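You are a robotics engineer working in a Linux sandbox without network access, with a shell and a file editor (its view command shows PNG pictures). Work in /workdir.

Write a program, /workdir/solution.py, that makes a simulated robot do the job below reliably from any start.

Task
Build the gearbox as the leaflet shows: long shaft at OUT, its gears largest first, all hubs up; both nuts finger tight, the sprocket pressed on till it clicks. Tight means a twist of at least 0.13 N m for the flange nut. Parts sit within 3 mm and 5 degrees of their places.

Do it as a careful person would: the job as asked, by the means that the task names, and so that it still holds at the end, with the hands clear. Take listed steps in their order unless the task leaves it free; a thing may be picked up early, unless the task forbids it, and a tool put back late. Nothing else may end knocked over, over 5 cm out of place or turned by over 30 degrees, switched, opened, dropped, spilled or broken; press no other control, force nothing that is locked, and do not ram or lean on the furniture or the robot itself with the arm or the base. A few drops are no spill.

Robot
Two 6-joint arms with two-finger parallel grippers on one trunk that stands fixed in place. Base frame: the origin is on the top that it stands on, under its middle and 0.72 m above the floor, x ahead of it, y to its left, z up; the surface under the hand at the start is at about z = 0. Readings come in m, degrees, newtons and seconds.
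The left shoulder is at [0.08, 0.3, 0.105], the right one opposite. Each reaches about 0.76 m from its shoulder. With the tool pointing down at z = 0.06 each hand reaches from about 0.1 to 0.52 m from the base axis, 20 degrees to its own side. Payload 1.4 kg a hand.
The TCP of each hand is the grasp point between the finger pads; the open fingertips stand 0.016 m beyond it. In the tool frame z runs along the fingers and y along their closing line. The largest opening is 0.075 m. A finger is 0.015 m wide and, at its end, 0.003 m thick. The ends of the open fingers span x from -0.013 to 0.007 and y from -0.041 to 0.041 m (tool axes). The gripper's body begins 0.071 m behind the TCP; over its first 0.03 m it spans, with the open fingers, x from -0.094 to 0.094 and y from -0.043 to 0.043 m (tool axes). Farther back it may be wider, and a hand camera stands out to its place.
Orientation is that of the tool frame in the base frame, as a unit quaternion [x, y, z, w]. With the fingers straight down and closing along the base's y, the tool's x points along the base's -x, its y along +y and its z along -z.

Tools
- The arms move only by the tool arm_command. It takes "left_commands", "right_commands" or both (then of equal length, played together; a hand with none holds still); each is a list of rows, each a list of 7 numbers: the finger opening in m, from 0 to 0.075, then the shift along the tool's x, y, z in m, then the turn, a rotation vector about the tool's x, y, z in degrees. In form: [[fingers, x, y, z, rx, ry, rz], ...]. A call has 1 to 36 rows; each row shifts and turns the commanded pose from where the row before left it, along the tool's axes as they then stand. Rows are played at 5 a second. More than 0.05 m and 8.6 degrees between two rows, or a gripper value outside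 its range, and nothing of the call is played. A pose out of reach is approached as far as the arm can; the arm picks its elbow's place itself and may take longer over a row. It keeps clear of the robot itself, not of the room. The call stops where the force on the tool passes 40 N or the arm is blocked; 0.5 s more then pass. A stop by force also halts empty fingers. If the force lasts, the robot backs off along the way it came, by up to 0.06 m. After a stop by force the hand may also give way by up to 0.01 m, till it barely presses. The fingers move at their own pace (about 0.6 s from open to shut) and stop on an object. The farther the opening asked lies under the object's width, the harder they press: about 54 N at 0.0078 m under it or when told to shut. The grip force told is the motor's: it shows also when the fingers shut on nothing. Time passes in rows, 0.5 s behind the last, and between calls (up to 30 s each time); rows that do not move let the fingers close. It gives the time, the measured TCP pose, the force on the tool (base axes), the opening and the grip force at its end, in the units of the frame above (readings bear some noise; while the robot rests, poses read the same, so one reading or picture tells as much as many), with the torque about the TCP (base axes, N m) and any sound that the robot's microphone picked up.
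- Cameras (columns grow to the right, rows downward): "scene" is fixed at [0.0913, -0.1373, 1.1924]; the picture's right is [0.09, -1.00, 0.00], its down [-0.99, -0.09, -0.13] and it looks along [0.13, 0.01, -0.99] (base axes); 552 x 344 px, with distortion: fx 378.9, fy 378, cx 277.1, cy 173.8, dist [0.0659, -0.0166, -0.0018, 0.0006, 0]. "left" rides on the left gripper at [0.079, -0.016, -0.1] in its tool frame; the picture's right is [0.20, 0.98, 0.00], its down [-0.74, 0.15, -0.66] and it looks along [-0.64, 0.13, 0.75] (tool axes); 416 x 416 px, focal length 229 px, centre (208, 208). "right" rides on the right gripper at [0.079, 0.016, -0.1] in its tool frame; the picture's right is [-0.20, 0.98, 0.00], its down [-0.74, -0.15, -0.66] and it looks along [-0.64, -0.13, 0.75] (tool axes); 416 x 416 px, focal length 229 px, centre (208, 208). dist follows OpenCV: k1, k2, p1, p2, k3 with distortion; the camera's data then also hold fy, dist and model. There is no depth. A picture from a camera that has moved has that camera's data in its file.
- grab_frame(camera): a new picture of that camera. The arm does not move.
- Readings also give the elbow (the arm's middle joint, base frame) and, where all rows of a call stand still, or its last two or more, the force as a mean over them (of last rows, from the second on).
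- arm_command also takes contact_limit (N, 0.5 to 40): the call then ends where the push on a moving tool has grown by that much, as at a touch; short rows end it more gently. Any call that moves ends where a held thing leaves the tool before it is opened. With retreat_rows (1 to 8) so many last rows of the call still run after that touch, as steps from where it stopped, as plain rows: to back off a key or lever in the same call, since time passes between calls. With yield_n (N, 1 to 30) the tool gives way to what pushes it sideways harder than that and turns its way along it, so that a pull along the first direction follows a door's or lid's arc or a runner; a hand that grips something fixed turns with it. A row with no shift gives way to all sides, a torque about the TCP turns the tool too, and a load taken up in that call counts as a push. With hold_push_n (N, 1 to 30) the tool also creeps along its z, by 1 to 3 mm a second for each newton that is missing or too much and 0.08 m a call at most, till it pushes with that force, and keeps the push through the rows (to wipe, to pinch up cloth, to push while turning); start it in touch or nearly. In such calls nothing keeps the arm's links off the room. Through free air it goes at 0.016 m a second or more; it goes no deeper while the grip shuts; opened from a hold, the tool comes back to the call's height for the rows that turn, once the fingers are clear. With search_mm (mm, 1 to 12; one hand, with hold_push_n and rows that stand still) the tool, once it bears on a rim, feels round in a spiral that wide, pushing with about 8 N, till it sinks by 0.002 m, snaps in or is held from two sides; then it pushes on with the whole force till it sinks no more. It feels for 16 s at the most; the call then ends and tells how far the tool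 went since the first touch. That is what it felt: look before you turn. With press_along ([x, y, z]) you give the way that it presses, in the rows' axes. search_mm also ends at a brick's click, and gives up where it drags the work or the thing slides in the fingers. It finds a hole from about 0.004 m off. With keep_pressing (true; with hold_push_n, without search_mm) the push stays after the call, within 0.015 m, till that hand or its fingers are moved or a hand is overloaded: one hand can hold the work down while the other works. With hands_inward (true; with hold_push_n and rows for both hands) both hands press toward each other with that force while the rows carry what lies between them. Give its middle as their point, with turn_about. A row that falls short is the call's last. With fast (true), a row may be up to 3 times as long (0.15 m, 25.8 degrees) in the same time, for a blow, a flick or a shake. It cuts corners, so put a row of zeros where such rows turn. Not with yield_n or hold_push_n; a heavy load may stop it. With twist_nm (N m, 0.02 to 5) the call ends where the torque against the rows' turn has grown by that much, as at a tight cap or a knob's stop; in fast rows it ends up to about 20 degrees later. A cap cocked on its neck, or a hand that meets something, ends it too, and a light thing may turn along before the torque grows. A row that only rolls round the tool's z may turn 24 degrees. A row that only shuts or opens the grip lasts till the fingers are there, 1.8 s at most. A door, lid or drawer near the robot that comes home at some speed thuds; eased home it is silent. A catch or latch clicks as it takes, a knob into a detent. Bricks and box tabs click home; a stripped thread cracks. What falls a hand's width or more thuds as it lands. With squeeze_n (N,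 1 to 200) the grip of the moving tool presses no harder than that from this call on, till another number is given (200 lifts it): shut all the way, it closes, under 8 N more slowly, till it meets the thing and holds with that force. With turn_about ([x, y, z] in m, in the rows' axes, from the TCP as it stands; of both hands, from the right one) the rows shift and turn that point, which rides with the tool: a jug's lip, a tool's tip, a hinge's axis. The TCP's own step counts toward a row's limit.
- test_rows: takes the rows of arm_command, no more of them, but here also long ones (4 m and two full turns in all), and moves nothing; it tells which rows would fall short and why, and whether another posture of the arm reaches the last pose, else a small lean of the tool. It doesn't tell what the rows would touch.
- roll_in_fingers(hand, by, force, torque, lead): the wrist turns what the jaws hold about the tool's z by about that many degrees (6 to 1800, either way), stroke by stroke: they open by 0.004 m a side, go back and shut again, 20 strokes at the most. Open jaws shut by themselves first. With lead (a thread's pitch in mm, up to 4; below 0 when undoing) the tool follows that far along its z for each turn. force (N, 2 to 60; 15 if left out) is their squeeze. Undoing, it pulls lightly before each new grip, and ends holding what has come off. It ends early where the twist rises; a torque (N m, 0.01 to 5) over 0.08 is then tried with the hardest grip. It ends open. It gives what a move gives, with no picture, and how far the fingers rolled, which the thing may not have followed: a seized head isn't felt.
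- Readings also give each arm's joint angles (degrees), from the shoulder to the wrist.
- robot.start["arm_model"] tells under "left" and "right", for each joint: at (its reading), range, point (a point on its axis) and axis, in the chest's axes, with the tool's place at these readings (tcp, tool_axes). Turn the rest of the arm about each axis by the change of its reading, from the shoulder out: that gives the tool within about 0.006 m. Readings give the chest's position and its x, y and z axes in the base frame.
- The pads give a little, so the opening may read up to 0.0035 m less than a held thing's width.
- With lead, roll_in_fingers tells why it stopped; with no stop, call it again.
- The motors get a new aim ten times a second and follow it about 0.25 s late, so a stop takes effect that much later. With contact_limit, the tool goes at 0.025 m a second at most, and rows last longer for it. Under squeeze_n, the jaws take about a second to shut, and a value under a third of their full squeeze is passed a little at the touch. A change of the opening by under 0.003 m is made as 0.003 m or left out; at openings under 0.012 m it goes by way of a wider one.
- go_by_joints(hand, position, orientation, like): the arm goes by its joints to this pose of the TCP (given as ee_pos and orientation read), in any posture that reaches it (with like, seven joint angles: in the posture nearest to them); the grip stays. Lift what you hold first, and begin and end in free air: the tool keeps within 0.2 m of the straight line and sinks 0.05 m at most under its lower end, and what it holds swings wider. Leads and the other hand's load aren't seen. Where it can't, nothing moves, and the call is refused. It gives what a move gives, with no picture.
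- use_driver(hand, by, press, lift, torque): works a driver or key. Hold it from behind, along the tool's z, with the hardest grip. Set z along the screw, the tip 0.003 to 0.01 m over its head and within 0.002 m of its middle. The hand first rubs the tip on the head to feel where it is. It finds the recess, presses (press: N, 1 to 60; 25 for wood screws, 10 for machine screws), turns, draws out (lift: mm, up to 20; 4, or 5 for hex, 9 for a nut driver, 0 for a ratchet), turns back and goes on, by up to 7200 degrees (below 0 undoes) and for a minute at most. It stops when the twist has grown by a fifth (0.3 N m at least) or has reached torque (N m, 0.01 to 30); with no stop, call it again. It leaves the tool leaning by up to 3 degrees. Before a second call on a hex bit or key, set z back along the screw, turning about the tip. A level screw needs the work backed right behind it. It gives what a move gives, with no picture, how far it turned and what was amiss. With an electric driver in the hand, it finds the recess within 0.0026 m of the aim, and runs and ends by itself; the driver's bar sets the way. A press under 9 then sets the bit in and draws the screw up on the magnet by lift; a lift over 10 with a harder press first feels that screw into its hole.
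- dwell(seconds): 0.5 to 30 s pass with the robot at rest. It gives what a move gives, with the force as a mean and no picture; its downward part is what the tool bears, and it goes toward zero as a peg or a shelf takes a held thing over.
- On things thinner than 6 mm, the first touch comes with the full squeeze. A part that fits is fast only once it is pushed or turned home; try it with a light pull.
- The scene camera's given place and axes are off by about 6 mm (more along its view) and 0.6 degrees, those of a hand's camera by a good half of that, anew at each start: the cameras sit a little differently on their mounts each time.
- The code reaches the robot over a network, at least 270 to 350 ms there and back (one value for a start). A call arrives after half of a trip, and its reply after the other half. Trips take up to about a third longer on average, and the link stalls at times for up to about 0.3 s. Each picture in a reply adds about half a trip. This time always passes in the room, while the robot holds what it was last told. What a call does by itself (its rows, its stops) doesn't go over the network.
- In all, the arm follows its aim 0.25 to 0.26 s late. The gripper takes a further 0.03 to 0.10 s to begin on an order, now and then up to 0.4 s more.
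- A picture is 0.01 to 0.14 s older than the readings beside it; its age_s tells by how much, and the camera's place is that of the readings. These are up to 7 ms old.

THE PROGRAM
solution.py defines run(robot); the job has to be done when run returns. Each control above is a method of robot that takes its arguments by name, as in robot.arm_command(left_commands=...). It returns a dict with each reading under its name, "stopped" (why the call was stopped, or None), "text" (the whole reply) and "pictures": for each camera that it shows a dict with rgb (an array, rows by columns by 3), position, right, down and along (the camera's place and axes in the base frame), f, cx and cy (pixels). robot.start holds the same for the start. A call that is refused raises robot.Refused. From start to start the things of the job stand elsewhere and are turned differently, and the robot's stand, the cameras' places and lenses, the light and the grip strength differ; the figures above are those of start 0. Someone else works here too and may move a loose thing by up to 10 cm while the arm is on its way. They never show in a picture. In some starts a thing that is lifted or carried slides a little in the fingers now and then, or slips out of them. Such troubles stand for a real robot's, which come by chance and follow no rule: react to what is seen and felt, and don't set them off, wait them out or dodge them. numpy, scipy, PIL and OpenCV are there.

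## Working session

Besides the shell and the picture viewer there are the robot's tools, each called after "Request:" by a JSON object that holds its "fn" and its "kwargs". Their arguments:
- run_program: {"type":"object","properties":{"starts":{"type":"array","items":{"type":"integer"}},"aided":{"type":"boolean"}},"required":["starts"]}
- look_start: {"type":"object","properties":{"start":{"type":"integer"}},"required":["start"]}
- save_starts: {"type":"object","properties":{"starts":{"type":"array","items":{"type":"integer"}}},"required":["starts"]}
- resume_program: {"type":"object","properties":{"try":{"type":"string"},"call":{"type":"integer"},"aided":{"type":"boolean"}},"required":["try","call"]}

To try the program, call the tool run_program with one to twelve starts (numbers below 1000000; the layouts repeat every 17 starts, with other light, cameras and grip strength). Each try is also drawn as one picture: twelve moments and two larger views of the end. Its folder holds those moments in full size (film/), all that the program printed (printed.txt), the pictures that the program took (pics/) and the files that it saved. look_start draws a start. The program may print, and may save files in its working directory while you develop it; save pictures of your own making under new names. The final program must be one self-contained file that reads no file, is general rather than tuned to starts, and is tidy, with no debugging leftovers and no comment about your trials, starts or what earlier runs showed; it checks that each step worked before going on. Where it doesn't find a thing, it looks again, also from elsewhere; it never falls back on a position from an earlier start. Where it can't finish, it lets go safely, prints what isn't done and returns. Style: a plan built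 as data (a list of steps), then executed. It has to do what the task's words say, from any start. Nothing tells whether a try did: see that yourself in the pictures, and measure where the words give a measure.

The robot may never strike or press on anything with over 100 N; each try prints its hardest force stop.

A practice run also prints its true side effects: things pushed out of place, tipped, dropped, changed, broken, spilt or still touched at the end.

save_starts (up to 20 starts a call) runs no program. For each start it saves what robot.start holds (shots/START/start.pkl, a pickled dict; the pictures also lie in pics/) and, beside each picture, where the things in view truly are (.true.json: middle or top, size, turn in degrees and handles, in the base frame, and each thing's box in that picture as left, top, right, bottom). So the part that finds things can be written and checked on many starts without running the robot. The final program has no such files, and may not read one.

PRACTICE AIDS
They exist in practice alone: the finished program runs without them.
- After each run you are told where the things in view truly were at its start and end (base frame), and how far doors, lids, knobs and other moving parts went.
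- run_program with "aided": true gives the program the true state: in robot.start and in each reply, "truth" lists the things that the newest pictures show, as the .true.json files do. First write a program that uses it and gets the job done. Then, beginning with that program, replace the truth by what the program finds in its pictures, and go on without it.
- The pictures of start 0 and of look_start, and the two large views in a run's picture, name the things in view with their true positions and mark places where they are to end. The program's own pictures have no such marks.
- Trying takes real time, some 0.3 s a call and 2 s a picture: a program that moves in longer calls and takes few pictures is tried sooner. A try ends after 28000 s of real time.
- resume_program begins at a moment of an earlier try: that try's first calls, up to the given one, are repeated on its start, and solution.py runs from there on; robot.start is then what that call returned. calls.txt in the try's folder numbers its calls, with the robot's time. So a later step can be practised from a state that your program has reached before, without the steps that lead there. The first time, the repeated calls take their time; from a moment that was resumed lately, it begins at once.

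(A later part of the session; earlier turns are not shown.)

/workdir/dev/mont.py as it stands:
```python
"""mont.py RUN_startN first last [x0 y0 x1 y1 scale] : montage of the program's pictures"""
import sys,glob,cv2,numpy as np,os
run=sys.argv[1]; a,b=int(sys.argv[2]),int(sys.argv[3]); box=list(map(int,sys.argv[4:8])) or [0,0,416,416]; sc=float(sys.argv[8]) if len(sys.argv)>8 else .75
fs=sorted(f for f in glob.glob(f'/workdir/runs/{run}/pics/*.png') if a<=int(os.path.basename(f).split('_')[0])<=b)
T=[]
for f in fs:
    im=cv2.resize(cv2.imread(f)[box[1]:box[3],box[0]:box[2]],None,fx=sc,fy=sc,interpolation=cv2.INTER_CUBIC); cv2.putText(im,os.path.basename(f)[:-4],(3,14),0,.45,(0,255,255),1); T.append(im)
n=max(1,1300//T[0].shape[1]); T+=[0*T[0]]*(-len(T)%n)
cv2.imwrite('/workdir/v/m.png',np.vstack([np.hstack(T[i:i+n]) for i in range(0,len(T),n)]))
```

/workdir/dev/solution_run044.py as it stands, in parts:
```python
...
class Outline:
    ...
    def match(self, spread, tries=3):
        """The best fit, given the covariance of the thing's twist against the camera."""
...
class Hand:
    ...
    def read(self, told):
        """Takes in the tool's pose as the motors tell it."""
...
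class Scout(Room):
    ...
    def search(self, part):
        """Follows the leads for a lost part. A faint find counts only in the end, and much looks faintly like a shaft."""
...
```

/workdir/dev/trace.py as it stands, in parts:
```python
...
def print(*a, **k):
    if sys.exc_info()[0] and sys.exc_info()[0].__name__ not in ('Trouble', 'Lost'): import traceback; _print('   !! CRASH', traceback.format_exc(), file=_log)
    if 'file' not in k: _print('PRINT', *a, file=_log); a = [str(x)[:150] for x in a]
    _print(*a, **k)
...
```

View /workdir/v/m.png

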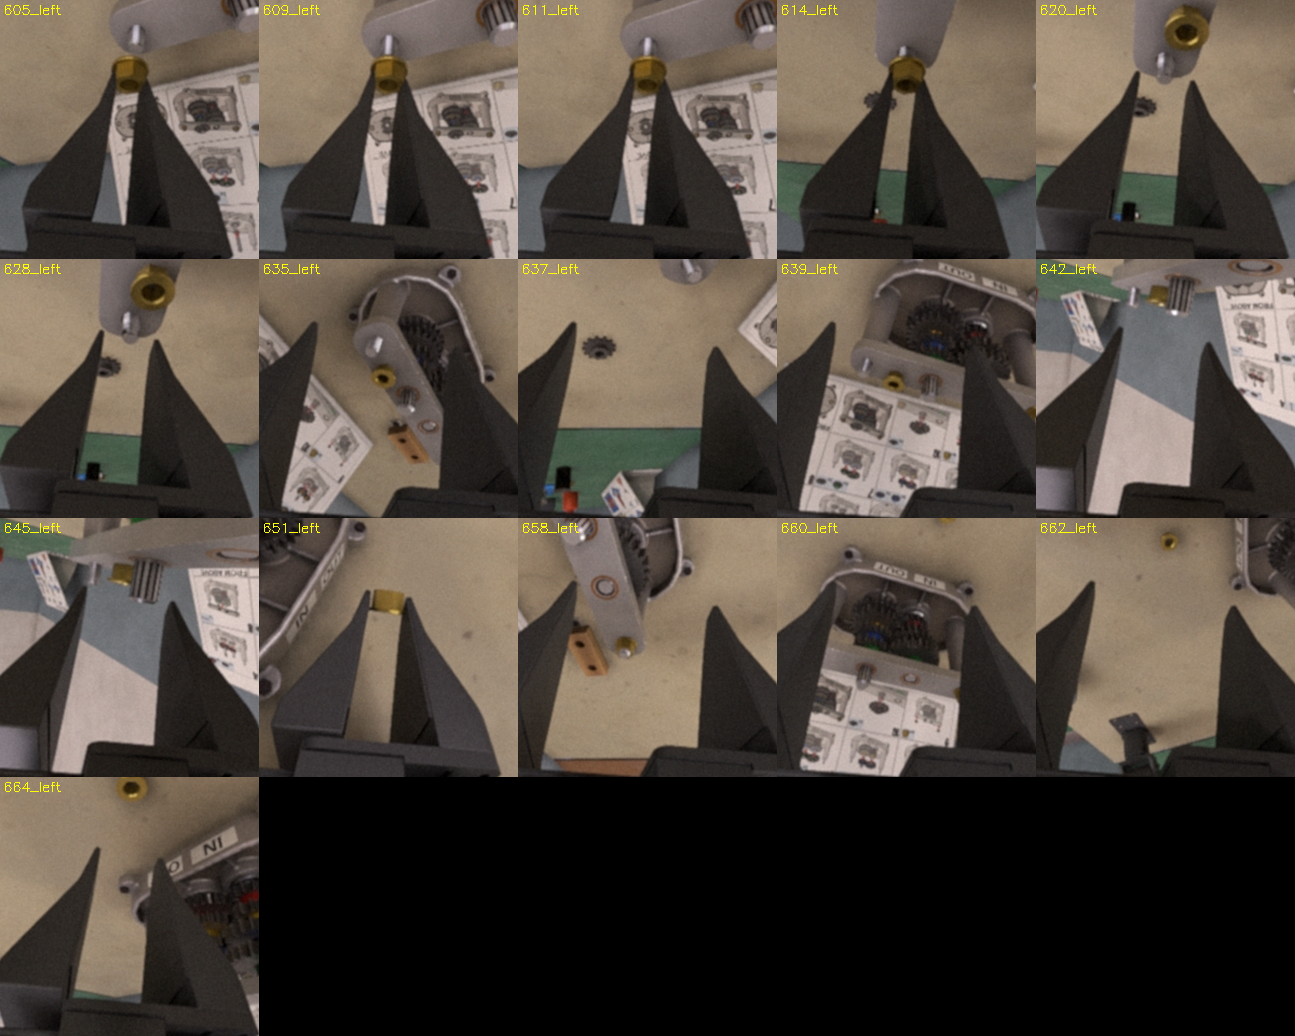

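```bash
cd /workdir; awk '/== nut on the OUT/,/== sprocket/' runs/043_start138/log.txt | head -24 | cut -c1-200; ls runs/043_start138/pics | grep png | awk -F_ '$1>520' | tr '\n' ' '; python dev/mont.py 044_start155 605 620 160 130 260 230 3.2; cp v/m.png v/m1.png;  python dev/mont.py 044_start155 470 500 160 130 260 230 3.2; python -c "
import cv2,numpy as np
cv2.imwrite('v/m.png',np.vstack([cv2.imread('v/m1.png'),cv2.imread('v/m.png')]))"
```

```text
== nut on the OUT side 1090.3 call 494
  498 look r119 [True] nut [   0.1   -0.1   19.6   99.4 -289.2    0.3] at [ 492.9 -130.4   -0.1] true [ 494. -127.] z[ 0. 12.] tilt 0 yaw -40.0
  501 look r120 [True] nut [   0.1   -0.    19.5   98.2 -289.6    0.2] at [ 491.7 -130.7   -0.1] true [ 494. -127.] z[ 0. 12.] tilt 0 yaw -40.0
  505 close_on right nut w 14.1 tilt 5 yaw 50 at [ 491.9 -130.9   -0.1]
  507 look r121 [True] nut [  -0.1   -0.2   20.  -172.5 -180.7   22.6] at [220.8 -22.1  22.3] true [224. -21.] z[21. 33.] tilt 1 yaw -40.0
  510 put_down [220. -20.   0.] yaw 50 pitch 0 tilt 5
  514 look l122 [True] nut [  -0.1    0.1   20.  -172.9 -182.1    0.3] at [220.4 -23.5   0.1] true [223. -19.] z[ 0. 12.] tilt 0 yaw -40.0
  516 look l123 [True] nut [  -0.1    0.1   19.7 -173.1 -181.     0.4] at [220.3 -22.4   0.1] true [223. -19.] z[ 0. 12.] tilt 0 yaw -40.0
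  518 close_on left nut w 14.1 tilt 15 yaw -70 at [220.5 -22.3   0.1]
  520 look l124 [True] nut [  0.4   0.4  54.3  -0.1 -90.  151.5] at [393.1  68.7 151.2] true [394.  70.] z[151. 163.] tilt 1 yaw -5.0
  524 look l125 [True] nut [ -0.   -0.1  55.2  -0.2 -87.  142.8] at [393.   71.7 142.5] true [394.  73.] z[143. 154.] tilt 0 yaw -4.0
  528 look l126 [True] nut [ -0.   -0.   55.2  -0.3 -87.  143. ] at [392.9  71.6 142.7] true [394.  73.] z[143. 154.] tilt 0 yaw -4.0
  532 look l127 [True] nut [ -0.2  -0.1  55.2   0.8 -88.  143.6] at [394.1  70.7 143.3] true [395.  73.] z[143. 155.] tilt 1 yaw -4.0
  533 push aim 127.7 got [ -0.2  -0.1  55.    0.4 -88.9 130.1] F [ 1.7 -1.6  2.9]
  534 push aim 126.7 got [ -0.6  -0.6  -4.5   0.6 -88.5 130. ] F [-1.8  1.4 -0.8]
  535 look l128 [True] nut [ -0.3  -0.5  -4.6   0.2 -88.6 130.2] at [393.5  70.  129.9] true [395.  72.] z[130. 141.] tilt 0 yaw -64.0
  539 stroke True turned 119 stop False h 129.5 T [0.01, 0.0, 0.02]
  540 look l129 [True] nut [  0.6   0.4  -2.2   0.2 -88.5 129.8] at [393.5  70.  129.5] true [395.  72.] z[129. 141.] tilt 0 yaw 175.0
  543 stroke True turned 122 stop False h 129.8 T [-0.06, 0.02, 0.0]
  546 stroke True turned 120 stop False h 129.2 T [0.0, 0.01, 0.0]
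  549 stroke True turned 120 stop False h 128.7 T [-0.05, -0.03, 0.04]
  552 stroke True turned 120 stop False h 128.2 T [-0.01, -0.02, 0.01]
  553 look l130 [True] nut [ -0.2  -0.1  -2.4   0.2 -87.9 128. ] at [393.5  70.6 127.7] true [395.  72.] z[127. 139.] tilt 0 yaw 55.0
  556 stroke True turned 122 stop False h 128.0 T [0.04, 0.0, 0.05]
521_left.png 535_left.png 539_left.png 543_left.png 548_right.png 551_right.png 557_right.png 565_left.png 567_left.png 571_left.png 575_left.png 579_left.png 583_left.png 586_left.png 592_left.png 605_left.png 619_left.png 632_left.png 646_left.png 650_left.png 654_left.png 659_left.png 662_left.png 669_left.png 673_left.png 675_left.png 688_left.png 
```

View /workdir/v/m.png

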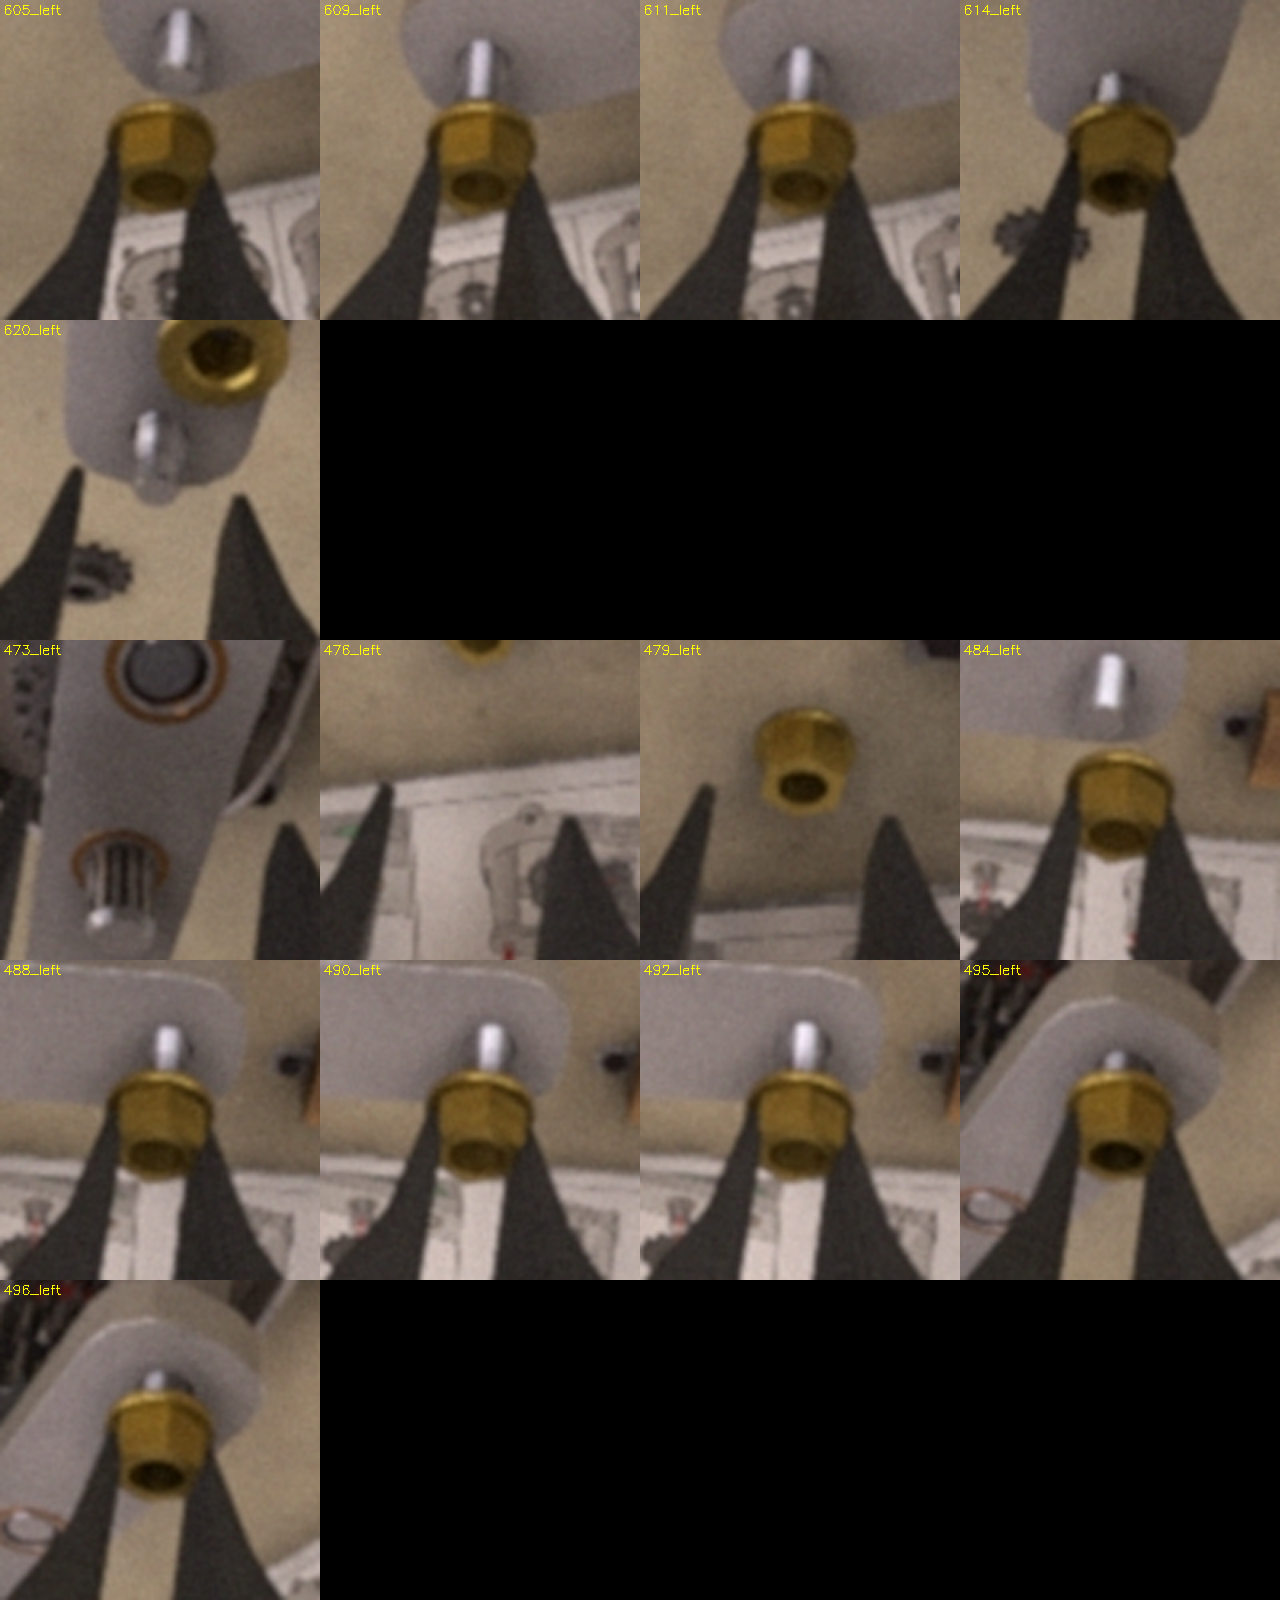

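```bash
cd /workdir; grep -l "not on its stud\|does not go onto" runs/0[234]*/printed.txt; ls -d runs/0[234]* | wc -l; sed -n '556,570p' runs/044_start155/calls.txt; cat > solution.py <<'EOF'
import numpy as np
def run(robot):
    s=robot.start
    print({k:v for k,v in s.items() if k.startswith('left') or k in('t','stopped','heard')})
    r=robot.grab_frame(camera='left')
    for t in r.get('truth',[]):
        if 'nut' in t['name']: print(t)
EOF
```

```text
runs/032_start51/printed.txt
runs/032_start52/printed.txt
runs/032_start56/printed.txt
runs/032_start57/printed.txt
runs/033_start57/printed.txt
runs/044_start155/printed.txt
133
556 1241.3 s arm_command
557 1241.7 s grab_frame
558 1243.9 s arm_command
559 1244.3 s grab_frame
560 1247.8 s arm_command
561 1250.8 s arm_command
562 1251.2 s grab_frame
563 1253.5 s arm_command
564 1258.6 s arm_command
565 1262.8 s arm_command
566 1264.0 s arm_command
567 1264.4 s grab_frame
568 1268.2 s arm_command
569 1269.4 s arm_command
570 1270.8 s arm_command
```

Request:
{"fn": "resume_program", "kwargs": {"try": "044_start155", "call": 562, "aided": true}}

```text
start 155: the program ran to its end; ended at 1252 s after 1 calls; force stops 0; side effects: gb nut0 is still touched; picture: runs/045_start155/film.png
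truly, at the start (base frame, m): ball bearing middle [0.653, 0.41, 0.006], turned 166.0 degrees; short input shaft middle [0.51, 0.388, 0.059], turned -90.0 degrees; ball bearing middle [0.393, 0.5, 0.006], turned -102.0 degrees; long output shaft middle [0.51, 0.332, 0.07], turned -90.0 degrees; small red-hubbed gear middle [0.302, 0.339, 0.01], turned 25.0 degrees; large red-hubbed gear middle [0.23, -0.228, 0.01], turned -56.0 degrees; small yellow-hubbed gear middle [0.295, 0.419, 0.01], turned -38.0 degrees; large yellow-hubbed gear middle [0.255, 0.039, 0.01], turned 88.0 degrees; large blue-hubbed gear middle [0.15, 0.364, 0.01], turned 85.0 degrees; small blue-hubbed gear middle [0.341, -0.287, 0.01], turned 119.0 degrees; large green-hubbed gear middle [0.401, 0.366, 0.01], turned 5.0 degrees; small green-hubbed gear middle [0.481, 0.002, 0.01], turned 148.0 degrees; bearing bridge middle [0.182, 0.148, 0.006], turned 164.0 degrees; flange nut middle [0.494, -0.127, 0.006], turned -40.0 degrees; flange nut middle [0.536, 0.272, 0.006], turned -172.0 degrees; drive sprocket middle [0.378, -0.154, 0.008], turned -127.0 degrees
truly, at the end (base frame, m): short input shaft middle [0.395, 0.185, 0.067], turned 124.0 degrees; long output shaft middle [0.395, 0.135, 0.078], turned -98.0 degrees; large red-hubbed gear middle [0.395, 0.135, 0.041], turned 21.0 degrees; large yellow-hubbed gear middle [0.395, 0.135, 0.06], turned 148.0 degrees; large blue-hubbed gear middle [0.395, 0.185, 0.079], turned 3.0 degrees; small blue-hubbed gear middle [0.395, 0.135, 0.079], turned -171.0 degrees; large green-hubbed gear middle [0.395, 0.185, 0.098], turned -34.0 degrees; bearing bridge middle [0.395, 0.16, 0.115], turned 90.0 degrees; flange nut middle [0.395, 0.075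, 0.142], turned -64.0 degrees; flange nut middle [0.395, 0.248, 0.127], turned -172.0 degrees; drive sprocket middle [0.378, -0.154, 0.008], turned -127.0 degrees; leaflet middle [0.683, 0.139, 0.133], turned -90.0 degrees; clogged filter element middle [0.365, -0.805, 0.038], turned -90.0 degrees; clean filter element middle [0.28, -0.905, 0.038], turned -90.0 degrees
{'stopped': None, 't': 1251.2, 'left_ee_pos': [0.3965, 0.0712, 0.159], 'left_orientation': [0.734, 0.664, -0.097, 0.106], 'left_contact_force': [-1.5, 0.5, 0.0], 'left_torque': [0.0, -0.05, 0.0], 'left_width': 0.0139, 'left_grasp_force': 59.1, 'left_joint angles': [33.9, 28.4, 0.0, 60.1, 82.2, 76.4, -60.6], 'left_elbow': [0.1808, 0.2189, 0.3369]}
{'name': 'flange nut', 'centre': [0.395, 0.075, 0.142], 'size': [0.021, 0.021, 0.012], 'yaw': -64.0, 'tilt': 1, 'foot_top_z': [0.136, 0.148]}
{'name': 'flange nut', 'centre': [0.395, 0.248, 0.127], 'size': [0.021, 0.021, 0.012], 'yaw': -172.0, 'tilt': 0, 'foot_top_z': [0.121, 0.132]}
```

```bash
cd /workdir; cp dev/solution_run044.py solution.py; cat > dev/ms4.py <<'EOF'
"""error of the held part's estimate at the last look before entering, by kind"""
import glob,re,sys,numpy as np,collections
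num=lambda s:np.array(list(map(float,s.split())))
R=collections.defaultdict(list)
for f in sorted(sum((glob.glob('/workdir/runs/%s_*/log.txt'%r) for r in sys.argv[1:]),[])):
    for sec in open(f).read().split('== ')[1:]:
        L=sec.split('\n'); kind=L[0].split(' on ')[0].rsplit(' ',3)[0] if ' on ' not in L[0] else L[0].split(' on ')[0]
        looks=[(i,m) for i,l in enumerate(L) for m in [re.search(r'look \S+ \[True.*?\] '+kind+r' \[(.*?)\] at \[(.*?)\] true \[(.*?)\] z\[(.*?)\]',l)] if m]
        p=[i for i,l in enumerate(L) if ' push aim' in l]
        if not p or 'PRINT' in sec.replace('PRINT The gear',''): continue
        b=[m for i,m in looks if i<p[0]][-1]; e=looks[-1][1]
        rel,tr,z=num(b[1]),num(b[3]),num(b[4]); erel,etr=num(e[1]),num(e[3])
        got=[num(re.search(r'got \[(.*?)\]',L[i])[1])[5] for i in p]
        R[kind].append((rel[5]-z[0],np.linalg.norm(tr-etr),got[0],f.split('/')[3],np.round(got[1:3],1)))
for k,v in R.items():
    a=np.array([x[:3] for x in v]); print('%-18s n%3d dz %.1f±%.1f [%.1f %.1f] lateral mean %.1f max %.1f  first push %.1f±%.1f'%(k,len(a),a[:,0].mean(),a[:,0].std(),a[:,0].min(),a[:,0].max(),a[:,1].mean(),a[:,1].max(),np.median(a[:,2]),a[:,2].std()))
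print(sorted(round(x[2],1) for x in R['nut']))
print(sorted(round(x[0],1) for x in R['nut']))
print(sorted(round(x[1],1) for x in R['nut']))
EOF
python dev/ms4.py 041 042 043
```

```text
Traceback (most recent call last):
  File "/workdir/dev/ms4.py", line 11, in <module>
    b=[m for i,m in looks if i<p[0]][-1]; e=looks[-1][1]
      ~~~~~~~~~~~~~~~~~~~~~~~~~~~~~~^^^^
IndexError: list index out of range
```

```bash
cd /workdir; sed -i "s/if not p or 'PRINT'/if not p or not [1 for i,m in looks if i<p[0]] or 'PRINT'/" dev/ms4.py; python dev/ms4.py 041 042 043
```

```text
bearing            n 69 dz 1.1±0.5 [0.0 1.9] lateral mean 0.8 max 3.2  first push 22.6±1.4
short shaft        n 36 dz 2.7±1.2 [-0.9 5.2] lateral mean 1.6 max 4.1  first push 22.8±2.2
long shaft         n 36 dz 2.6±0.9 [0.9 4.8] lateral mean 1.1 max 3.6  first push 22.4±2.6
small yellow gear  n 31 dz 1.7±1.3 [-1.1 4.5] lateral mean 1.2 max 2.8  first push 113.7±1.2
large yellow gear  n 31 dz 2.2±1.0 [0.3 4.3] lateral mean 1.2 max 2.2  first push 134.9±1.6
small green gear   n 34 dz 1.7±1.3 [0.0 5.6] lateral mean 1.2 max 2.2  first push 136.2±1.8
nut                n 68 dz 0.6±1.1 [-2.2 4.6] lateral mean 1.5 max 4.5  first push 130.6±1.4
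sprocket           n 33 dz 1.8±0.5 [0.6 2.9] lateral mean 0.8 max 2.8  first push 132.8±1.8
small red gear     n 33 dz 1.6±1.0 [-0.3 5.4] lateral mean 1.0 max 2.2  first push 113.4±1.6
large red gear     n 31 dz 0.9±0.5 [0.0 1.6] lateral mean 1.4 max 4.5  first push 136.5±1.2
small blue gear    n 34 dz 1.7±0.9 [-0.1 3.8] lateral mean 0.8 max 2.2  first push 135.9±1.7
large green gear   n 33 dz 1.2±1.0 [-0.7 5.0] lateral mean 0.8 max 2.0  first push 113.6±1.9
bridge             n 33 dz 2.6±0.9 [1.4 4.9] lateral mean 1.4 max 3.6  first push 137.1±1.9
large blue gear    n 34 dz 1.8±0.6 [0.7 3.1] lateral mean 0.8 max 2.2  first push 113.3±1.4
[np.float64(129.0), np.float64(129.1), np.float64(129.5), np.float64(129.5), np.float64(129.5), np.float64(129.6), np.float64(129.7), np.float64(129.7), np.float64(129.7), np.float64(130.0), np.float64(130.0), np.float64(130.1), np.float64(130.1), np.float64(130.1), np.float64(130.1), np.float64(130.2), np.float64(130.2), np.float64(130.2), np.float64(130.2), np.float64(130.2), np.float64(130.2), np.float64(130.3), np.float64(130.3), np.float64(130.3), np.float64(130.3), np.float64(130.3), np.float64(130.4), np.float64(130.4), np.float64(130.5), np.float64(130.5), np.float64(130.5), np.float64(130.5), np.float64(130.6), np.float64(130.6), np.float64(130.6), np.float64(130.7), np.float64(130.7), np.float64(130.7), np.float64(130.7), np.float64(130.7), np.float64(130.8), np.float64(130.8), np.float64(130.8), np.float64(130.9), np.float64(130.9), np.float64(131.0), np.float64(131.0), np.float64(131.0), np.float64(131.1), np.float64(131.2), np.float64(131.2), np.float64(131.2), np.float64(131.3), np.float64(131.3), np.float64(131.7), np.float64(131.8), np.float64(132.0), np.float64(132.1), np.float64(132.2), np.float64(132.3), np.float64(133.2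), np.float64(133.7), np.float64(134.0), np.float64(134.2), np.float64(134.3), np.float64(134.3), np.float64(134.4), np.float64(135.8)]
[np.float64(-2.2), np.float64(-1.6), np.float64(-1.5), np.float64(-1.5), np.float64(-1.3), np.float64(-1.1), np.float64(-0.9), np.float64(-0.6), np.float64(-0.6), np.float64(-0.5), np.float64(-0.2), np.float64(-0.1), np.float64(-0.1), np.float64(-0.1), np.float64(0.0), np.float64(0.1), np.float64(0.1), np.float64(0.2), np.float64(0.2), np.float64(0.2), np.float64(0.3), np.float64(0.3), np.float64(0.4), np.float64(0.5), np.float64(0.5), np.float64(0.5), np.float64(0.6), np.float64(0.6), np.float64(0.6), np.float64(0.6), np.float64(0.6), np.float64(0.6), np.float64(0.6), np.float64(0.6), np.float64(0.7), np.float64(0.7), np.float64(0.7), np.float64(0.7), np.float64(0.7), np.float64(0.7), np.float64(0.8), np.float64(0.8), np.float64(0.8), np.float64(0.8), np.float64(0.8), np.float64(0.8), np.float64(0.9), np.float64(0.9), np.float64(0.9), np.float64(1.0), np.float64(1.0), np.float64(1.1), np.float64(1.1), np.float64(1.1), np.float64(1.1), np.float64(1.1), np.float64(1.2), np.float64(1.3), np.float64(1.5), np.float64(1.6), np.float64(1.7), np.float64(2.1), np.float64(2.3), np.float64(2.4), np.float64(2.4), np.float64(2.9), np.float64(3.0), np.float64(4.6)]
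[np.float64(0.0), np.float64(0.0), np.float64(0.0), np.float64(0.0), np.float64(0.0), np.float64(0.0), np.float64(0.0), np.float64(0.0), np.float64(1.0), np.float64(1.0), np.float64(1.0), np.float64(1.0), np.float64(1.0), np.float64(1.0), np.float64(1.0), np.float64(1.0), np.float64(1.0), np.float64(1.0), np.float64(1.0), np.float64(1.0), np.float64(1.0), np.float64(1.0), np.float64(1.0), np.float64(1.0), np.float64(1.0), np.float64(1.0), np.float64(1.0), np.float64(1.0), np.float64(1.0), np.float64(1.4), np.float64(1.4), np.float64(1.4), np.float64(1.4), np.float64(1.4), np.float64(1.4), np.float64(1.4), np.float64(1.4), np.float64(1.4), np.float64(1.4), np.float64(1.4), np.float64(1.4), np.float64(1.4), np.float64(2.0), np.float64(2.0), np.float64(2.0), np.float64(2.0), np.float64(2.0), np.float64(2.0), np.float64(2.0), np.float64(2.0), np.float64(2.0), np.float64(2.0), np.float64(2.2), np.float64(2.2), np.float64(2.2), np.float64(2.2), np.float64(2.2), np.float64(2.2), np.float64(2.2), np.float64(2.2), np.float64(2.2), np.float64(2.2), np.float64(2.8), np.float64(2.8), np.float64(3.2), np.float64(3.6), np.float64(3.6), np.float64(4.5)]
```

```bash
cd /workdir; cat > dev/ms5.py <<'EOF'
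"""nut entry: readings of the pushes and of the look before letting go"""
import glob,re,sys,numpy as np
num=lambda s:np.array(list(map(float,s.split())))
out=[]
for f in sorted(sum((glob.glob('/workdir/runs/%s_*/log.txt'%r) for r in sys.argv[1:]),[])):
    for sec in open(f).read().split('== ')[1:]:
        if not sec.startswith('nut'): continue
        L=sec.split('\n'); s=next((i for i,l in enumerate(L) if ' stroke ' in l),None)
        if s is None: continue
        P=[(i,num(m[1]),num(m[2])) for i,l in enumerate(L[:s]) for m in [re.search(r'push aim .*got \[(.*?)\] F \[(.*?)\]',l)] if m]
        K=[(i,num(m[1]),num(m[2]),num(m[3])) for i,l in enumerate(L) for m in [re.search(r'look \S+ \[True.*?\] nut \[(.*?)\] at \[.*?\] true \[(.*?)\] z\[(.*?)\]',l)] if m]
        b=[k for k in K if k[0]<P[0][0]][-1]; a=[k for k in K if k[0]<s][-1]
        out.append((a[1][5],f.split('/')[3],'dz %.1f lat %.1f'%(b[1][5]-b[3][0],np.linalg.norm(b[2]-K[-1][2])),' '.join('%.1f/%.0f'%(p[1][5],p[2][2]) for p in P),'look %.1f true %.0f'%(a[1][5],a[3][0])))
out.sort(); print(np.round([o[0] for o in out],1))
for o in out:
    if o[0]>131.2 or float(o[3].split('/')[0])>131.6: print(*o[1:])
EOF
python dev/ms5.py 041 042 043
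```

```text
[126.5 127.5 127.7 127.8 128.1 128.4 128.5 128.7 129.1 129.1 129.4 129.5
 129.5 129.6 129.7 129.7 129.7 129.8 129.9 129.9 129.9 129.9 129.9 129.9
 130.  130.  130.1 130.1 130.1 130.2 130.2 130.2 130.2 130.2 130.2 130.3
 130.3 130.3 130.3 130.3 130.3 130.4 130.4 130.4 130.4 130.4 130.5 130.5
 130.5 130.5 130.5 130.5 130.6 130.6 130.7 130.7 130.7 130.8 130.8 130.9
 130.9 131.  131.1 131.1 131.2 131.2 131.4 131.8 132.1 132.1]
042_start130 dz -2.2 lat 3.6 133.2/3 133.1/4 127.3/2 127.4/-2 look 126.5 true 130
043_start142 dz -1.3 lat 4.5 134.3/3 128.7/2 128.8/-2 look 127.5 true 130
043_start134 dz -1.5 lat 2.8 134.4/3 128.3/0 128.8/-0 look 127.7 true 130
041_start112 dz -1.6 lat 3.6 134.3/4 134.4/3 128.5/1 128.5/-0 look 128.1 true 130
041_start117 dz -1.5 lat 2.8 134.0/3 128.7/2 128.9/-0 look 128.4 true 130
041_start110 dz -0.6 lat 3.2 134.2/4 128.7/1 128.8/-2 look 128.7 true 130
042_start131 dz -0.1 lat 1.4 131.7/0 130.5/-2 look 129.7 true 130
041_start119 dz 0.7 lat 2.2 135.8/4 129.9/3 129.9/-1 look 130.2 true 130
043_start139 dz 4.6 lat 1.0 133.7/4 133.6/3 133.6/3 130.4/0 130.5/-2 look 130.3 true 130
042_start131 dz 2.9 lat 1.4 132.0/3 131.1/0 look 130.5 true 130
043_start143 dz 2.4 lat 2.0 132.1/0 131.4/-1 look 130.6 true 130
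043_start141 dz 2.4 lat 1.0 132.3/3 131.6/1 look 130.8 true 130
042_start124 dz 3.0 lat 2.2 132.2/4 131.2/0 look 131.0 true 130
042_start125 dz 0.7 lat 2.2 131.0/2 130.0/1 look 131.4 true 130
043_start137 dz 2.3 lat 2.2 131.8/4 131.0/1 look 131.8 true 130
041_start119 dz 1.7 lat 1.0 131.2/2 130.6/-1 look 132.1 true 130
043_start136 dz 2.1 lat 1.4 131.3/3 130.8/1 look 132.1 true 130
```

```bash
cd /workdir; cat > dev/ms6.py <<'EOF'
"""first push of every entry: reading minus aim, by kind"""
import glob,re,sys,numpy as np,collections
num=lambda s:np.array(list(map(float,s.split())))
R=collections.defaultdict(list)
for f in sorted(sum((glob.glob('/workdir/runs/%s_*/log.txt'%r) for r in sys.argv[1:]),[])):
    for sec in open(f).read().split('== ')[1:]:
        kind=re.match(r'[a-z ]+?(?= on | \d)',sec)[0]; kind='gear' if 'gear' in kind else 'shaft' if 'shaft' in kind else kind
        P=[(float(m[1]),num(m[2])[5],num(m[3])[2]) for m in re.finditer(r'push aim (\S+) got \[(.*?)\] F \[(.*?)\]',sec)]
        if P: R[kind].append((round(P[0][1]-P[0][0],1),[(round(p[1]-p[0],1),round(p[2])) for p in P if abs(p[0]-P[0][0])<2.5],f.split('/')[3]))
for k,v in R.items():
    a=np.array([x[0] for x in v]); print(k,len(a),dict(zip(*[x.tolist() for x in np.unique(np.floor(a),return_counts=True)])))
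    if k!='nut':
        for x in sorted(v,key=lambda x:x[0]):
            if x[0]>3: print('    ',x[2],' '.join('%.1f/%d'%p for p in x[1]))
EOF
python dev/ms6.py 041 042 043
```

```text
bearing 72 {0.0: 7, 1.0: 15, 2.0: 16, 3.0: 18, 4.0: 12, 5.0: 4}
     041_start120 3.1/1
     042_start133 3.1/1
     041_start120 3.2/1
     042_start129 3.2/0
     041_start110 3.4/0
     041_start115 3.4/1
     041_start118 3.4/1
     042_start126 3.4/1
     041_start112 3.5/0
     042_start122 3.6/0
     042_start124 3.6/1
     041_start111 3.7/1
     041_start115 3.7/0
     043_start142 3.8/1
     041_start117 3.9/0
     042_start129 3.9/0
     043_start139 3.9/0
     041_start113 4.0/1
     042_start122 4.0/0
     042_start125 4.0/0
     041_start110 4.2/0
     042_start128 4.2/0
     041_start118 4.3/0
     042_start123 4.3/0
     043_start136 4.3/0
     041_start116 4.7/0 3.9/-1
     041_start121 4.7/1
     043_start142 4.9/1 4.9/0
     043_start143 4.9/0 3.0/1
     041_start113 5.1/3 6.1/2 6.3/2 2.4/0
     041_start112 5.3/2 6.3/2 6.1/2 5.7/0 6.2/2 2.0/2
     042_start125 5.9/0 1.6/0
     043_start144 5.9/1 2.7/1
shaft 72 {-1.0: 4, 0.0: 9, 1.0: 15, 2.0: 20, 3.0: 8, 4.0: 4, 5.0: 3, 6.0: 1, 7.0: 1, 8.0: 7}
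     041_start113 3.2/-1
     041_start117 3.3/-1
     041_start116 3.5/0
     041_start113 3.6/-1
     043_start136 3.6/-2
     043_start137 3.6/-1
     042_start130 3.9/-1
     041_start110 4.0/-1
     043_start139 4.1/-1
     041_start111 4.2/0
     041_start112 4.5/-1
     041_start117 5.0/-2 0.1/-2
     043_start137 5.1/0 -0.6/-1
     043_start135 5.7/0 0.7/-1
     042_start128 6.4/3 -1.3/-1
     042_start131 7.6/0 8.5/0 8.8/1 1.5/-1
     042_start128 8.1/4 9.4/2 9.1/3 8.5/3 9.5/2 9.6/2 3.1/0
     042_start123 8.4/3 9.6/2 9.6/2 2.8/0
     041_start119 8.5/2 9.8/1 9.7/2 7.0/1 1.4/-2
     043_start143 8.5/3 9.6/3 9.6/2 3.3/-1
     042_start126 8.6/4 9.7/4 9.9/3 2.7/-1
     042_start132 8.9/4 9.7/4 9.8/4 3.4/-1
     043_start136 8.9/3 10.0/2 9.9/2 2.3/-1
gear 288 {-3.0: 18, -2.0: 34, -1.0: 61, 0.0: 58, 1.0: 63, 2.0: 29, 3.0: 14, 4.0: 10, 6.0: 1}
     042_start133 3.1/-1
     041_start110 3.2/1
     041_start120 3.3/-2
     041_start115 3.4/-1
     042_start128 3.6/0
     042_start133 3.6/-2
     042_start125 3.7/-1
     043_start137 3.7/-2
     041_start116 3.8/-1
     043_start135 3.8/-1
     043_start135 3.8/-1
     041_start121 3.9/-1
     042_start124 4.0/-1
     043_start133 4.0/-1
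     043_start134 4.0/1
     043_start136 4.0/0
     041_start118 4.1/-2
     042_start132 4.1/0
     043_start138 4.1/0
     043_start137 4.2/0
     041_start120 4.3/-1
     043_start143 4.3/-2
     041_start112 6.5/3 0.4/0
bridge 36 {-1.0: 1, 0.0: 9, 1.0: 6, 2.0: 7, 3.0: 5, 4.0: 3, 5.0: 4, 6.0: 1}
     042_start132 3.1/-2
     042_start129 3.2/-2
     041_start118 3.7/-1
     042_start125 3.7/-3
     041_start111 4.2/-2
     041_start120 4.2/-1
     041_start119 4.8/-2
     043_start136 5.0/-2 2.0/-1
     042_start124 5.2/1 -1.3/-2
     043_start141 5.7/0 2.9/-2
     043_start134 5.8/-2 -0.3/-2
     043_start142 6.3/-3 -1.6/0
nut 70 {1.0: 7, 2.0: 29, 3.0: 20, 4.0: 6, 5.0: 1, 6.0: 6, 8.0: 1}
sprocket 35 {-3.0: 2, -2.0: 6, -1.0: 9, 0.0: 6, 1.0: 7, 2.0: 1, 3.0: 3, 4.0: 1}
     043_start140 3.5/1
     043_start141 3.7/0
     041_start114 3.8/-1
     043_start136 4.5/0
```

```bash
cd /workdir; python - <<'EOF'
import re,glob
for r in ['042_start130','043_start142','043_start134','041_start112','041_start117','041_start110']:
    for sec in open(f'runs/{r}/log.txt').read().split('== ')[1:]:
        if not sec.startswith('nut'): continue
        L=sec.split('\n'); s=next((i for i,l in enumerate(L) if ' stroke ' in l),None)
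        P=[i for i,l in enumerate(L[:s]) if ' push ' in l]
        if len(P)<3: continue
        c=[i for i,l in enumerate(L[:s]) if 'close_on' in l][-1]
        print('#',r,L[0][:20])
        for l in L[c-1:s+2]: print(re.sub(r' +',' ',l)[:150].replace('[True] nut ',''))
EOF
```

```text
# 042_start130 nut on the OUT side 
 498 look l118 [ -0. 0.1 103.1 -125.7 -94.8 0.3] at [220.5 17.2 -0.1] true [219. 16.] z[ 0. 12.] tilt 0 yaw 43.0
 501 close_on left nut w 14.0 tilt 15 yaw -47 at [220.6 17.3 -0.1]
 503 look l119 [ 0.3 0. 105.4 0.7 -87.8 151.5] at [346.9 23.9 151. ] true [343. 24.] z[153. 165.] tilt 1 yaw 46.0
 507 look l120 [ -0.3 0. 105.2 1.3 -87.8 141.9] at [347.5 23.9 141.4] true [343. 24.] z[144. 155.] tilt 0 yaw 46.0
 511 look l121 [ -0.2 0.2 105.4 0.6 -88.5 143.5] at [346.8 23.2 143. ] true [342. 24.] z[146. 158.] tilt 0 yaw 47.0
 515 look l122 [ -0.2 0.1 105. 0.9 -88.5 142.8] at [347.1 23.1 142.3] true [342. 24.] z[145. 157.] tilt 0 yaw 46.0
 516 push aim 127.5 got [ -0.2 0.1 105. 0.7 -87.8 133.2] F [ 1. -0.1 2.9]
 517 push aim 126.5 got [ -0.5 -0. 104.9 0.8 -87.8 133.1] F [ 1.2 -1.9 3.9]
 518 push aim 126.5 got [ -0.7 -0.1 104.7 3.7 -90.1 127.3] F [ 4.2 -1.5 1.8]
 519 push aim 126.5 got [ -0.7 -0. 45. 0.9 -91.2 127.4] F [-1.9 1. -1.9]
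 520 look l123 [ -0.5 0.3 45.1 -0. -92.9 126.5] at [346.2 18.7 126. ] true [345. 22.] z[130. 141.] tilt 0 yaw -14.0
 524 stroke True turned 119 stop False h 129.5 T [-0.04, -0.04, 0.01]
 525 look l124 [ 1.1 0.2 -13.5 -0.1 -88.5 129.2] at [346.1 23.1 128.7] true [345. 22.] z[129. 141.] tilt 0 yaw -134.0
# 043_start142 nut on the OUT side 
 735 look l189 [ 0. 0. 30.5 -56.3 -280.9 0.4] at [ 334. -129.6 0. ] true [ 338. -116.] z[ 0. 12.] tilt 0 yaw 119.0
 744 close_on left nut w 16.1 tilt 15 yaw -60 at [ 333.7 -129.8 4. ]
 746 look l190 [ -0.5 -0. 54.8 -0.4 -89.6 151.7] at [392.9 60.8 151.3] true [391. 72.] z[153. 165.] tilt 1 yaw 144.0
 750 look l191 [ 0.1 0. 55.6 0.2 -87.3 140.5] at [393.6 63.1 140.1] true [392. 74.] z[142. 153.] tilt 0 yaw 145.0
 752 look l192 [ -0. -0. 55.8 0.2 -87.7 141.7] at [393.5 62.7 141.3] true [391. 74.] z[143. 155.] tilt 0 yaw 145.0
 753 push aim 127.6 got [ -0.9 -0.4 55.7 0.9 -88.2 134.3] F [ 2.4 -1.6 2.6]
 754 push aim 126.6 got [ -0.8 -0.5 55.7 3.9 -89.1 128.7] F [ 2.5 -1.3 1.5]
 755 push aim 126.6 got [ -0.9 -0.3 -4.1 1.4 -90.5 128.8] F [-1.5 0. -2.3]
 756 look l193 [ -1.1 -0.1 -3.7 1. -92.8 127.5] at [394.3 57.5 127.1] true [395. 72.] z[130. 141.] tilt 0 yaw 85.0
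 760 stroke False turned 120 stop False h 129.5 T [-0.04, 0.02, 0.01]
 761 look l194 [ 0.4 0.6 -38.6 0.5 -88.3 129.8] at [393.9 62. 129.4] true [395. 72.] z[129. 141.] tilt 0 yaw -36.0
# 043_start134 nut on the OUT side 
 487 look l115 [ -0. 0. 80.8 -113.7 -127.9 0.3] at [220.2 -20.3 -0. ] true [232. -17.] z[ 0. 12.] tilt 0 yaw -158.0
 489 close_on left nut w 14.1 tilt 15 yaw -69 at [220.8 -20.1 -0. ]
 491 look l116 [ 0.7 -0. 103.6 1. -88.8 152.2] at [335. 18.8 151.8] true [344. 23.] z[153. 165.] tilt 0 yaw -136.0
 495 look l117 [ 0.3 -0.1 103.9 0.7 -87.5 141.3] at [334.7 20.2 141. ] true [343. 24.] z[142. 154.] tilt 0 yaw -136.0
 498 look l118 [ -0.1 -0.2 103.9 0.5 -87.7 142.5] at [334.5 20. 142.2] true [343. 24.] z[144. 155.] tilt 1 yaw -136.0
 499 push aim 127.6 got [ -0.8 -0. 103.6 0.5 -87.8 134.4] F [ 0.8 -1.3 2.6]
 500 push aim 126.6 got [ -1. 0. 103.4 2.3 -89.6 128.3] F [ 1.7 -1.4 0.2]
 501 push aim 126.6 got [ -1.2 -0.2 43.7 1.2 -90.6 128.8] F [-0.3 -0.2 -0.1]
 502 look l119 [ -0.9 -0.1 43.5 -0.1 -91.5 127.7] at [333.8 16.1 127.3] true [345. 22.] z[130. 141.] tilt 0 yaw 164.0
 506 stroke True turned 119 stop False h 129.5 T [0.0, -0.03, -0.04]
 507 look l120 [ 1.3 0.3 -14.3 0.2 -88.7 129.3] at [334.1 18.8 129. ] true [345. 22.] z[129. 141.] tilt 0 yaw 44.0
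# 041_start112 nut on the OUT side 
 588 look l136 [ 0. 0.1 53.8 -265.1 -204.2 0.6] at [138.5 -43.4 0.1] true [131. -40.] z[ 0. 12.] tilt 0 yaw -6.0
 594 close_on left nut w 14.1 tilt 15 yaw -97 at [138.7 -43.4 0.1]
 596 look l137 [ -0.4 0.1 116.3 2. -87.2 158. ] at [406.3 71.9 157.6] true [393. 74.] z[160. 172.] tilt 1 yaw 57.0
 599 look l138 [ 0.2 -0.1 116.5 1. -86.7 142.8] at [405.4 72.4 142.3] true [393. 75.] z[144. 156.] tilt 0 yaw 57.0
 601 look l139 [ 0.1 -0.1 116.5 0.6 -87.5 142.3] at [404.9 71.5 141.8] true [392. 74.] z[144. 155.] tilt 0 yaw 57.0
 602 look l140 [ 0.1 -0.1 116.5 0.6 -87.5 142.4] at [404.9 71.5 141.9] true [392. 74.] z[144. 155.] tilt 0 yaw 57.0
 603 push aim 127.6 got [ -0.8 -0.3 116.4 -0. -88.7 134.3] F [ 1.7 -0.8 4.1]
 604 push aim 126.6 got [ -1.3 -0.6 116.5 1. -88.1 134.4] F [ 1.8 -1.9 3.2]
 605 push aim 126.6 got [ -0.7 -0.6 116.5 3.1 -88.7 128.5] F [ 2.2 -0.4 1.1]
 606 push aim 126.6 got [ -1.1 -0.3 56.6 1.1 -91. 128.5] F [ 1.5 -1.8 -0.4]
 607 look l141 [ -0.6 -0.4 56.8 0.9 -91.6 128.1] at [405.2 67.3 127.7] true [395. 72.] z[130. 141.] tilt 0 yaw -3.0
 611 stroke True turned 119 stop False h 129.5 T [0.02, -0.04, 0.04]
 612 look l142 [ 0.9 0. -2. 0.2 -88.3 129.6] at [404.5 70.6 129.1] true [395. 72.] z[129. 141.] tilt 0 yaw -122.0
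# 041_start117 nut on the OUT side 
 544 look l119 [ -0. 0. 82.8 -113.2 -127.9 0.3] at [220.7 -20.8 0. ] true [232. -17.] z[ 0. 12.] tilt 0 yaw -157.0
 550 close_on left nut w 14.0 tilt 15 yaw -67 at [220.7 -20.8 0. ]
 552 look l120 [ 0.3 0.1 103.5 -3.1 -92.7 152.7] at [330.9 14.2 152.3] true [340. 19.] z[153. 165.] tilt 0 yaw -136.0
 556 look l121 [ 0.2 -0.2 104.3 0.8 -87.6 142.6] at [334.8 19.3 142.3] true [343. 24.] z[144. 155.] tilt 0 yaw -135.0
 560 look l122 [ 0. -0.2 104.3 0.5 -87.4 142. ] at [334.5 19.5 141.6] true [343. 25.] z[143. 155.] tilt 0 yaw -135.0
 562 look l123 [ -0.2 -0.1 104.3 0.7 -87.7 142.5] at [334.7 19.2 142.2] true [343. 24.] z[144. 156.] tilt 1 yaw -135.0
 563 push aim 127.7 got [ -1. -0. 104.3 0.6 -87.6 134. ] F [ 0.4 -1.5 3.2]
 564 push aim 126.7 got [ -0.9 0.2 104.3 2.9 -88.9 128.7] F [ 3. -3.7 2. ]
 565 push aim 126.7 got [ -1.1 -0. 44.5 1.3 -90.6 128.9] F [ 1.4 -0.3 -0.4]
 566 look l124 [ -0.8 0. 44.6 -0. -91.5 128.4] at [334. 15.3 128. ] true [345. 22.] z[130. 141.] tilt 0 yaw 164.0
 570 stroke True turned 120 stop False h 129.5 T [-0.01, 0.0, -0.02]
 571 look l125 [ 1. 0.1 -15.3 0.1 -88.5 129.7] at [334.1 18.3 129.4] true [345. 22.] z[129. 141.] tilt 0 yaw 45.0
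# 041_start110 nut on the OUT side 
 580 look l138 [ -0. -0. -15.9 167.2 -37. 0.4] at [555.9 133.7 -0.1] true [559. 127.] z[ 0. 12.] tilt 0 yaw 4.0
 585 close_on left nut w 15.9 tilt 20 yaw -44 at [556. 133.7 -0.1]
 587 look l139 [ 0.4 0.5 -5.8 0.4 -88. 152.3] at [390.8 77.6 151.8] true [392. 74.] z[153. 165.] tilt 0 yaw 13.0
 589 look l140 [ -0. 0.1 -5.5 -0.1 -88.2 142.4] at [390.4 77.4 141.9] true [392. 73.] z[143. 155.] tilt 1 yaw 13.0
 590 push aim 127.6 got [ -0.3 -0.8 -5.5 0.3 -88.6 134.2] F [ 1.5 -1.4 3.5]
 591 push aim 126.6 got [ 0.1 -0.8 -5.3 2.9 -89.4 128.7] F [ 2.3 -0.5 1.3]
 592 push aim 126.6 got [ 0.2 -1.1 -65.2 1.4 -89.7 128.8] F [-1.2 1.7 -1.9]
 593 look l141 [ 0.5 -1.1 -65.9 0.9 -90.5 128.7] at [391.5 75.1 128.3] true [395. 72.] z[130. 141.] tilt 0 yaw -66.0
 597 stroke True turned 119 stop False h 129.5 T [0.0, -0.07, 0.04]
 598 look l142 [ 1.6 0.6 -6.1 0.5 -88.5 129.5] at [391. 77. 129.1] true [395. 72.] z[129. 141.] tilt 0 yaw 175.0
```

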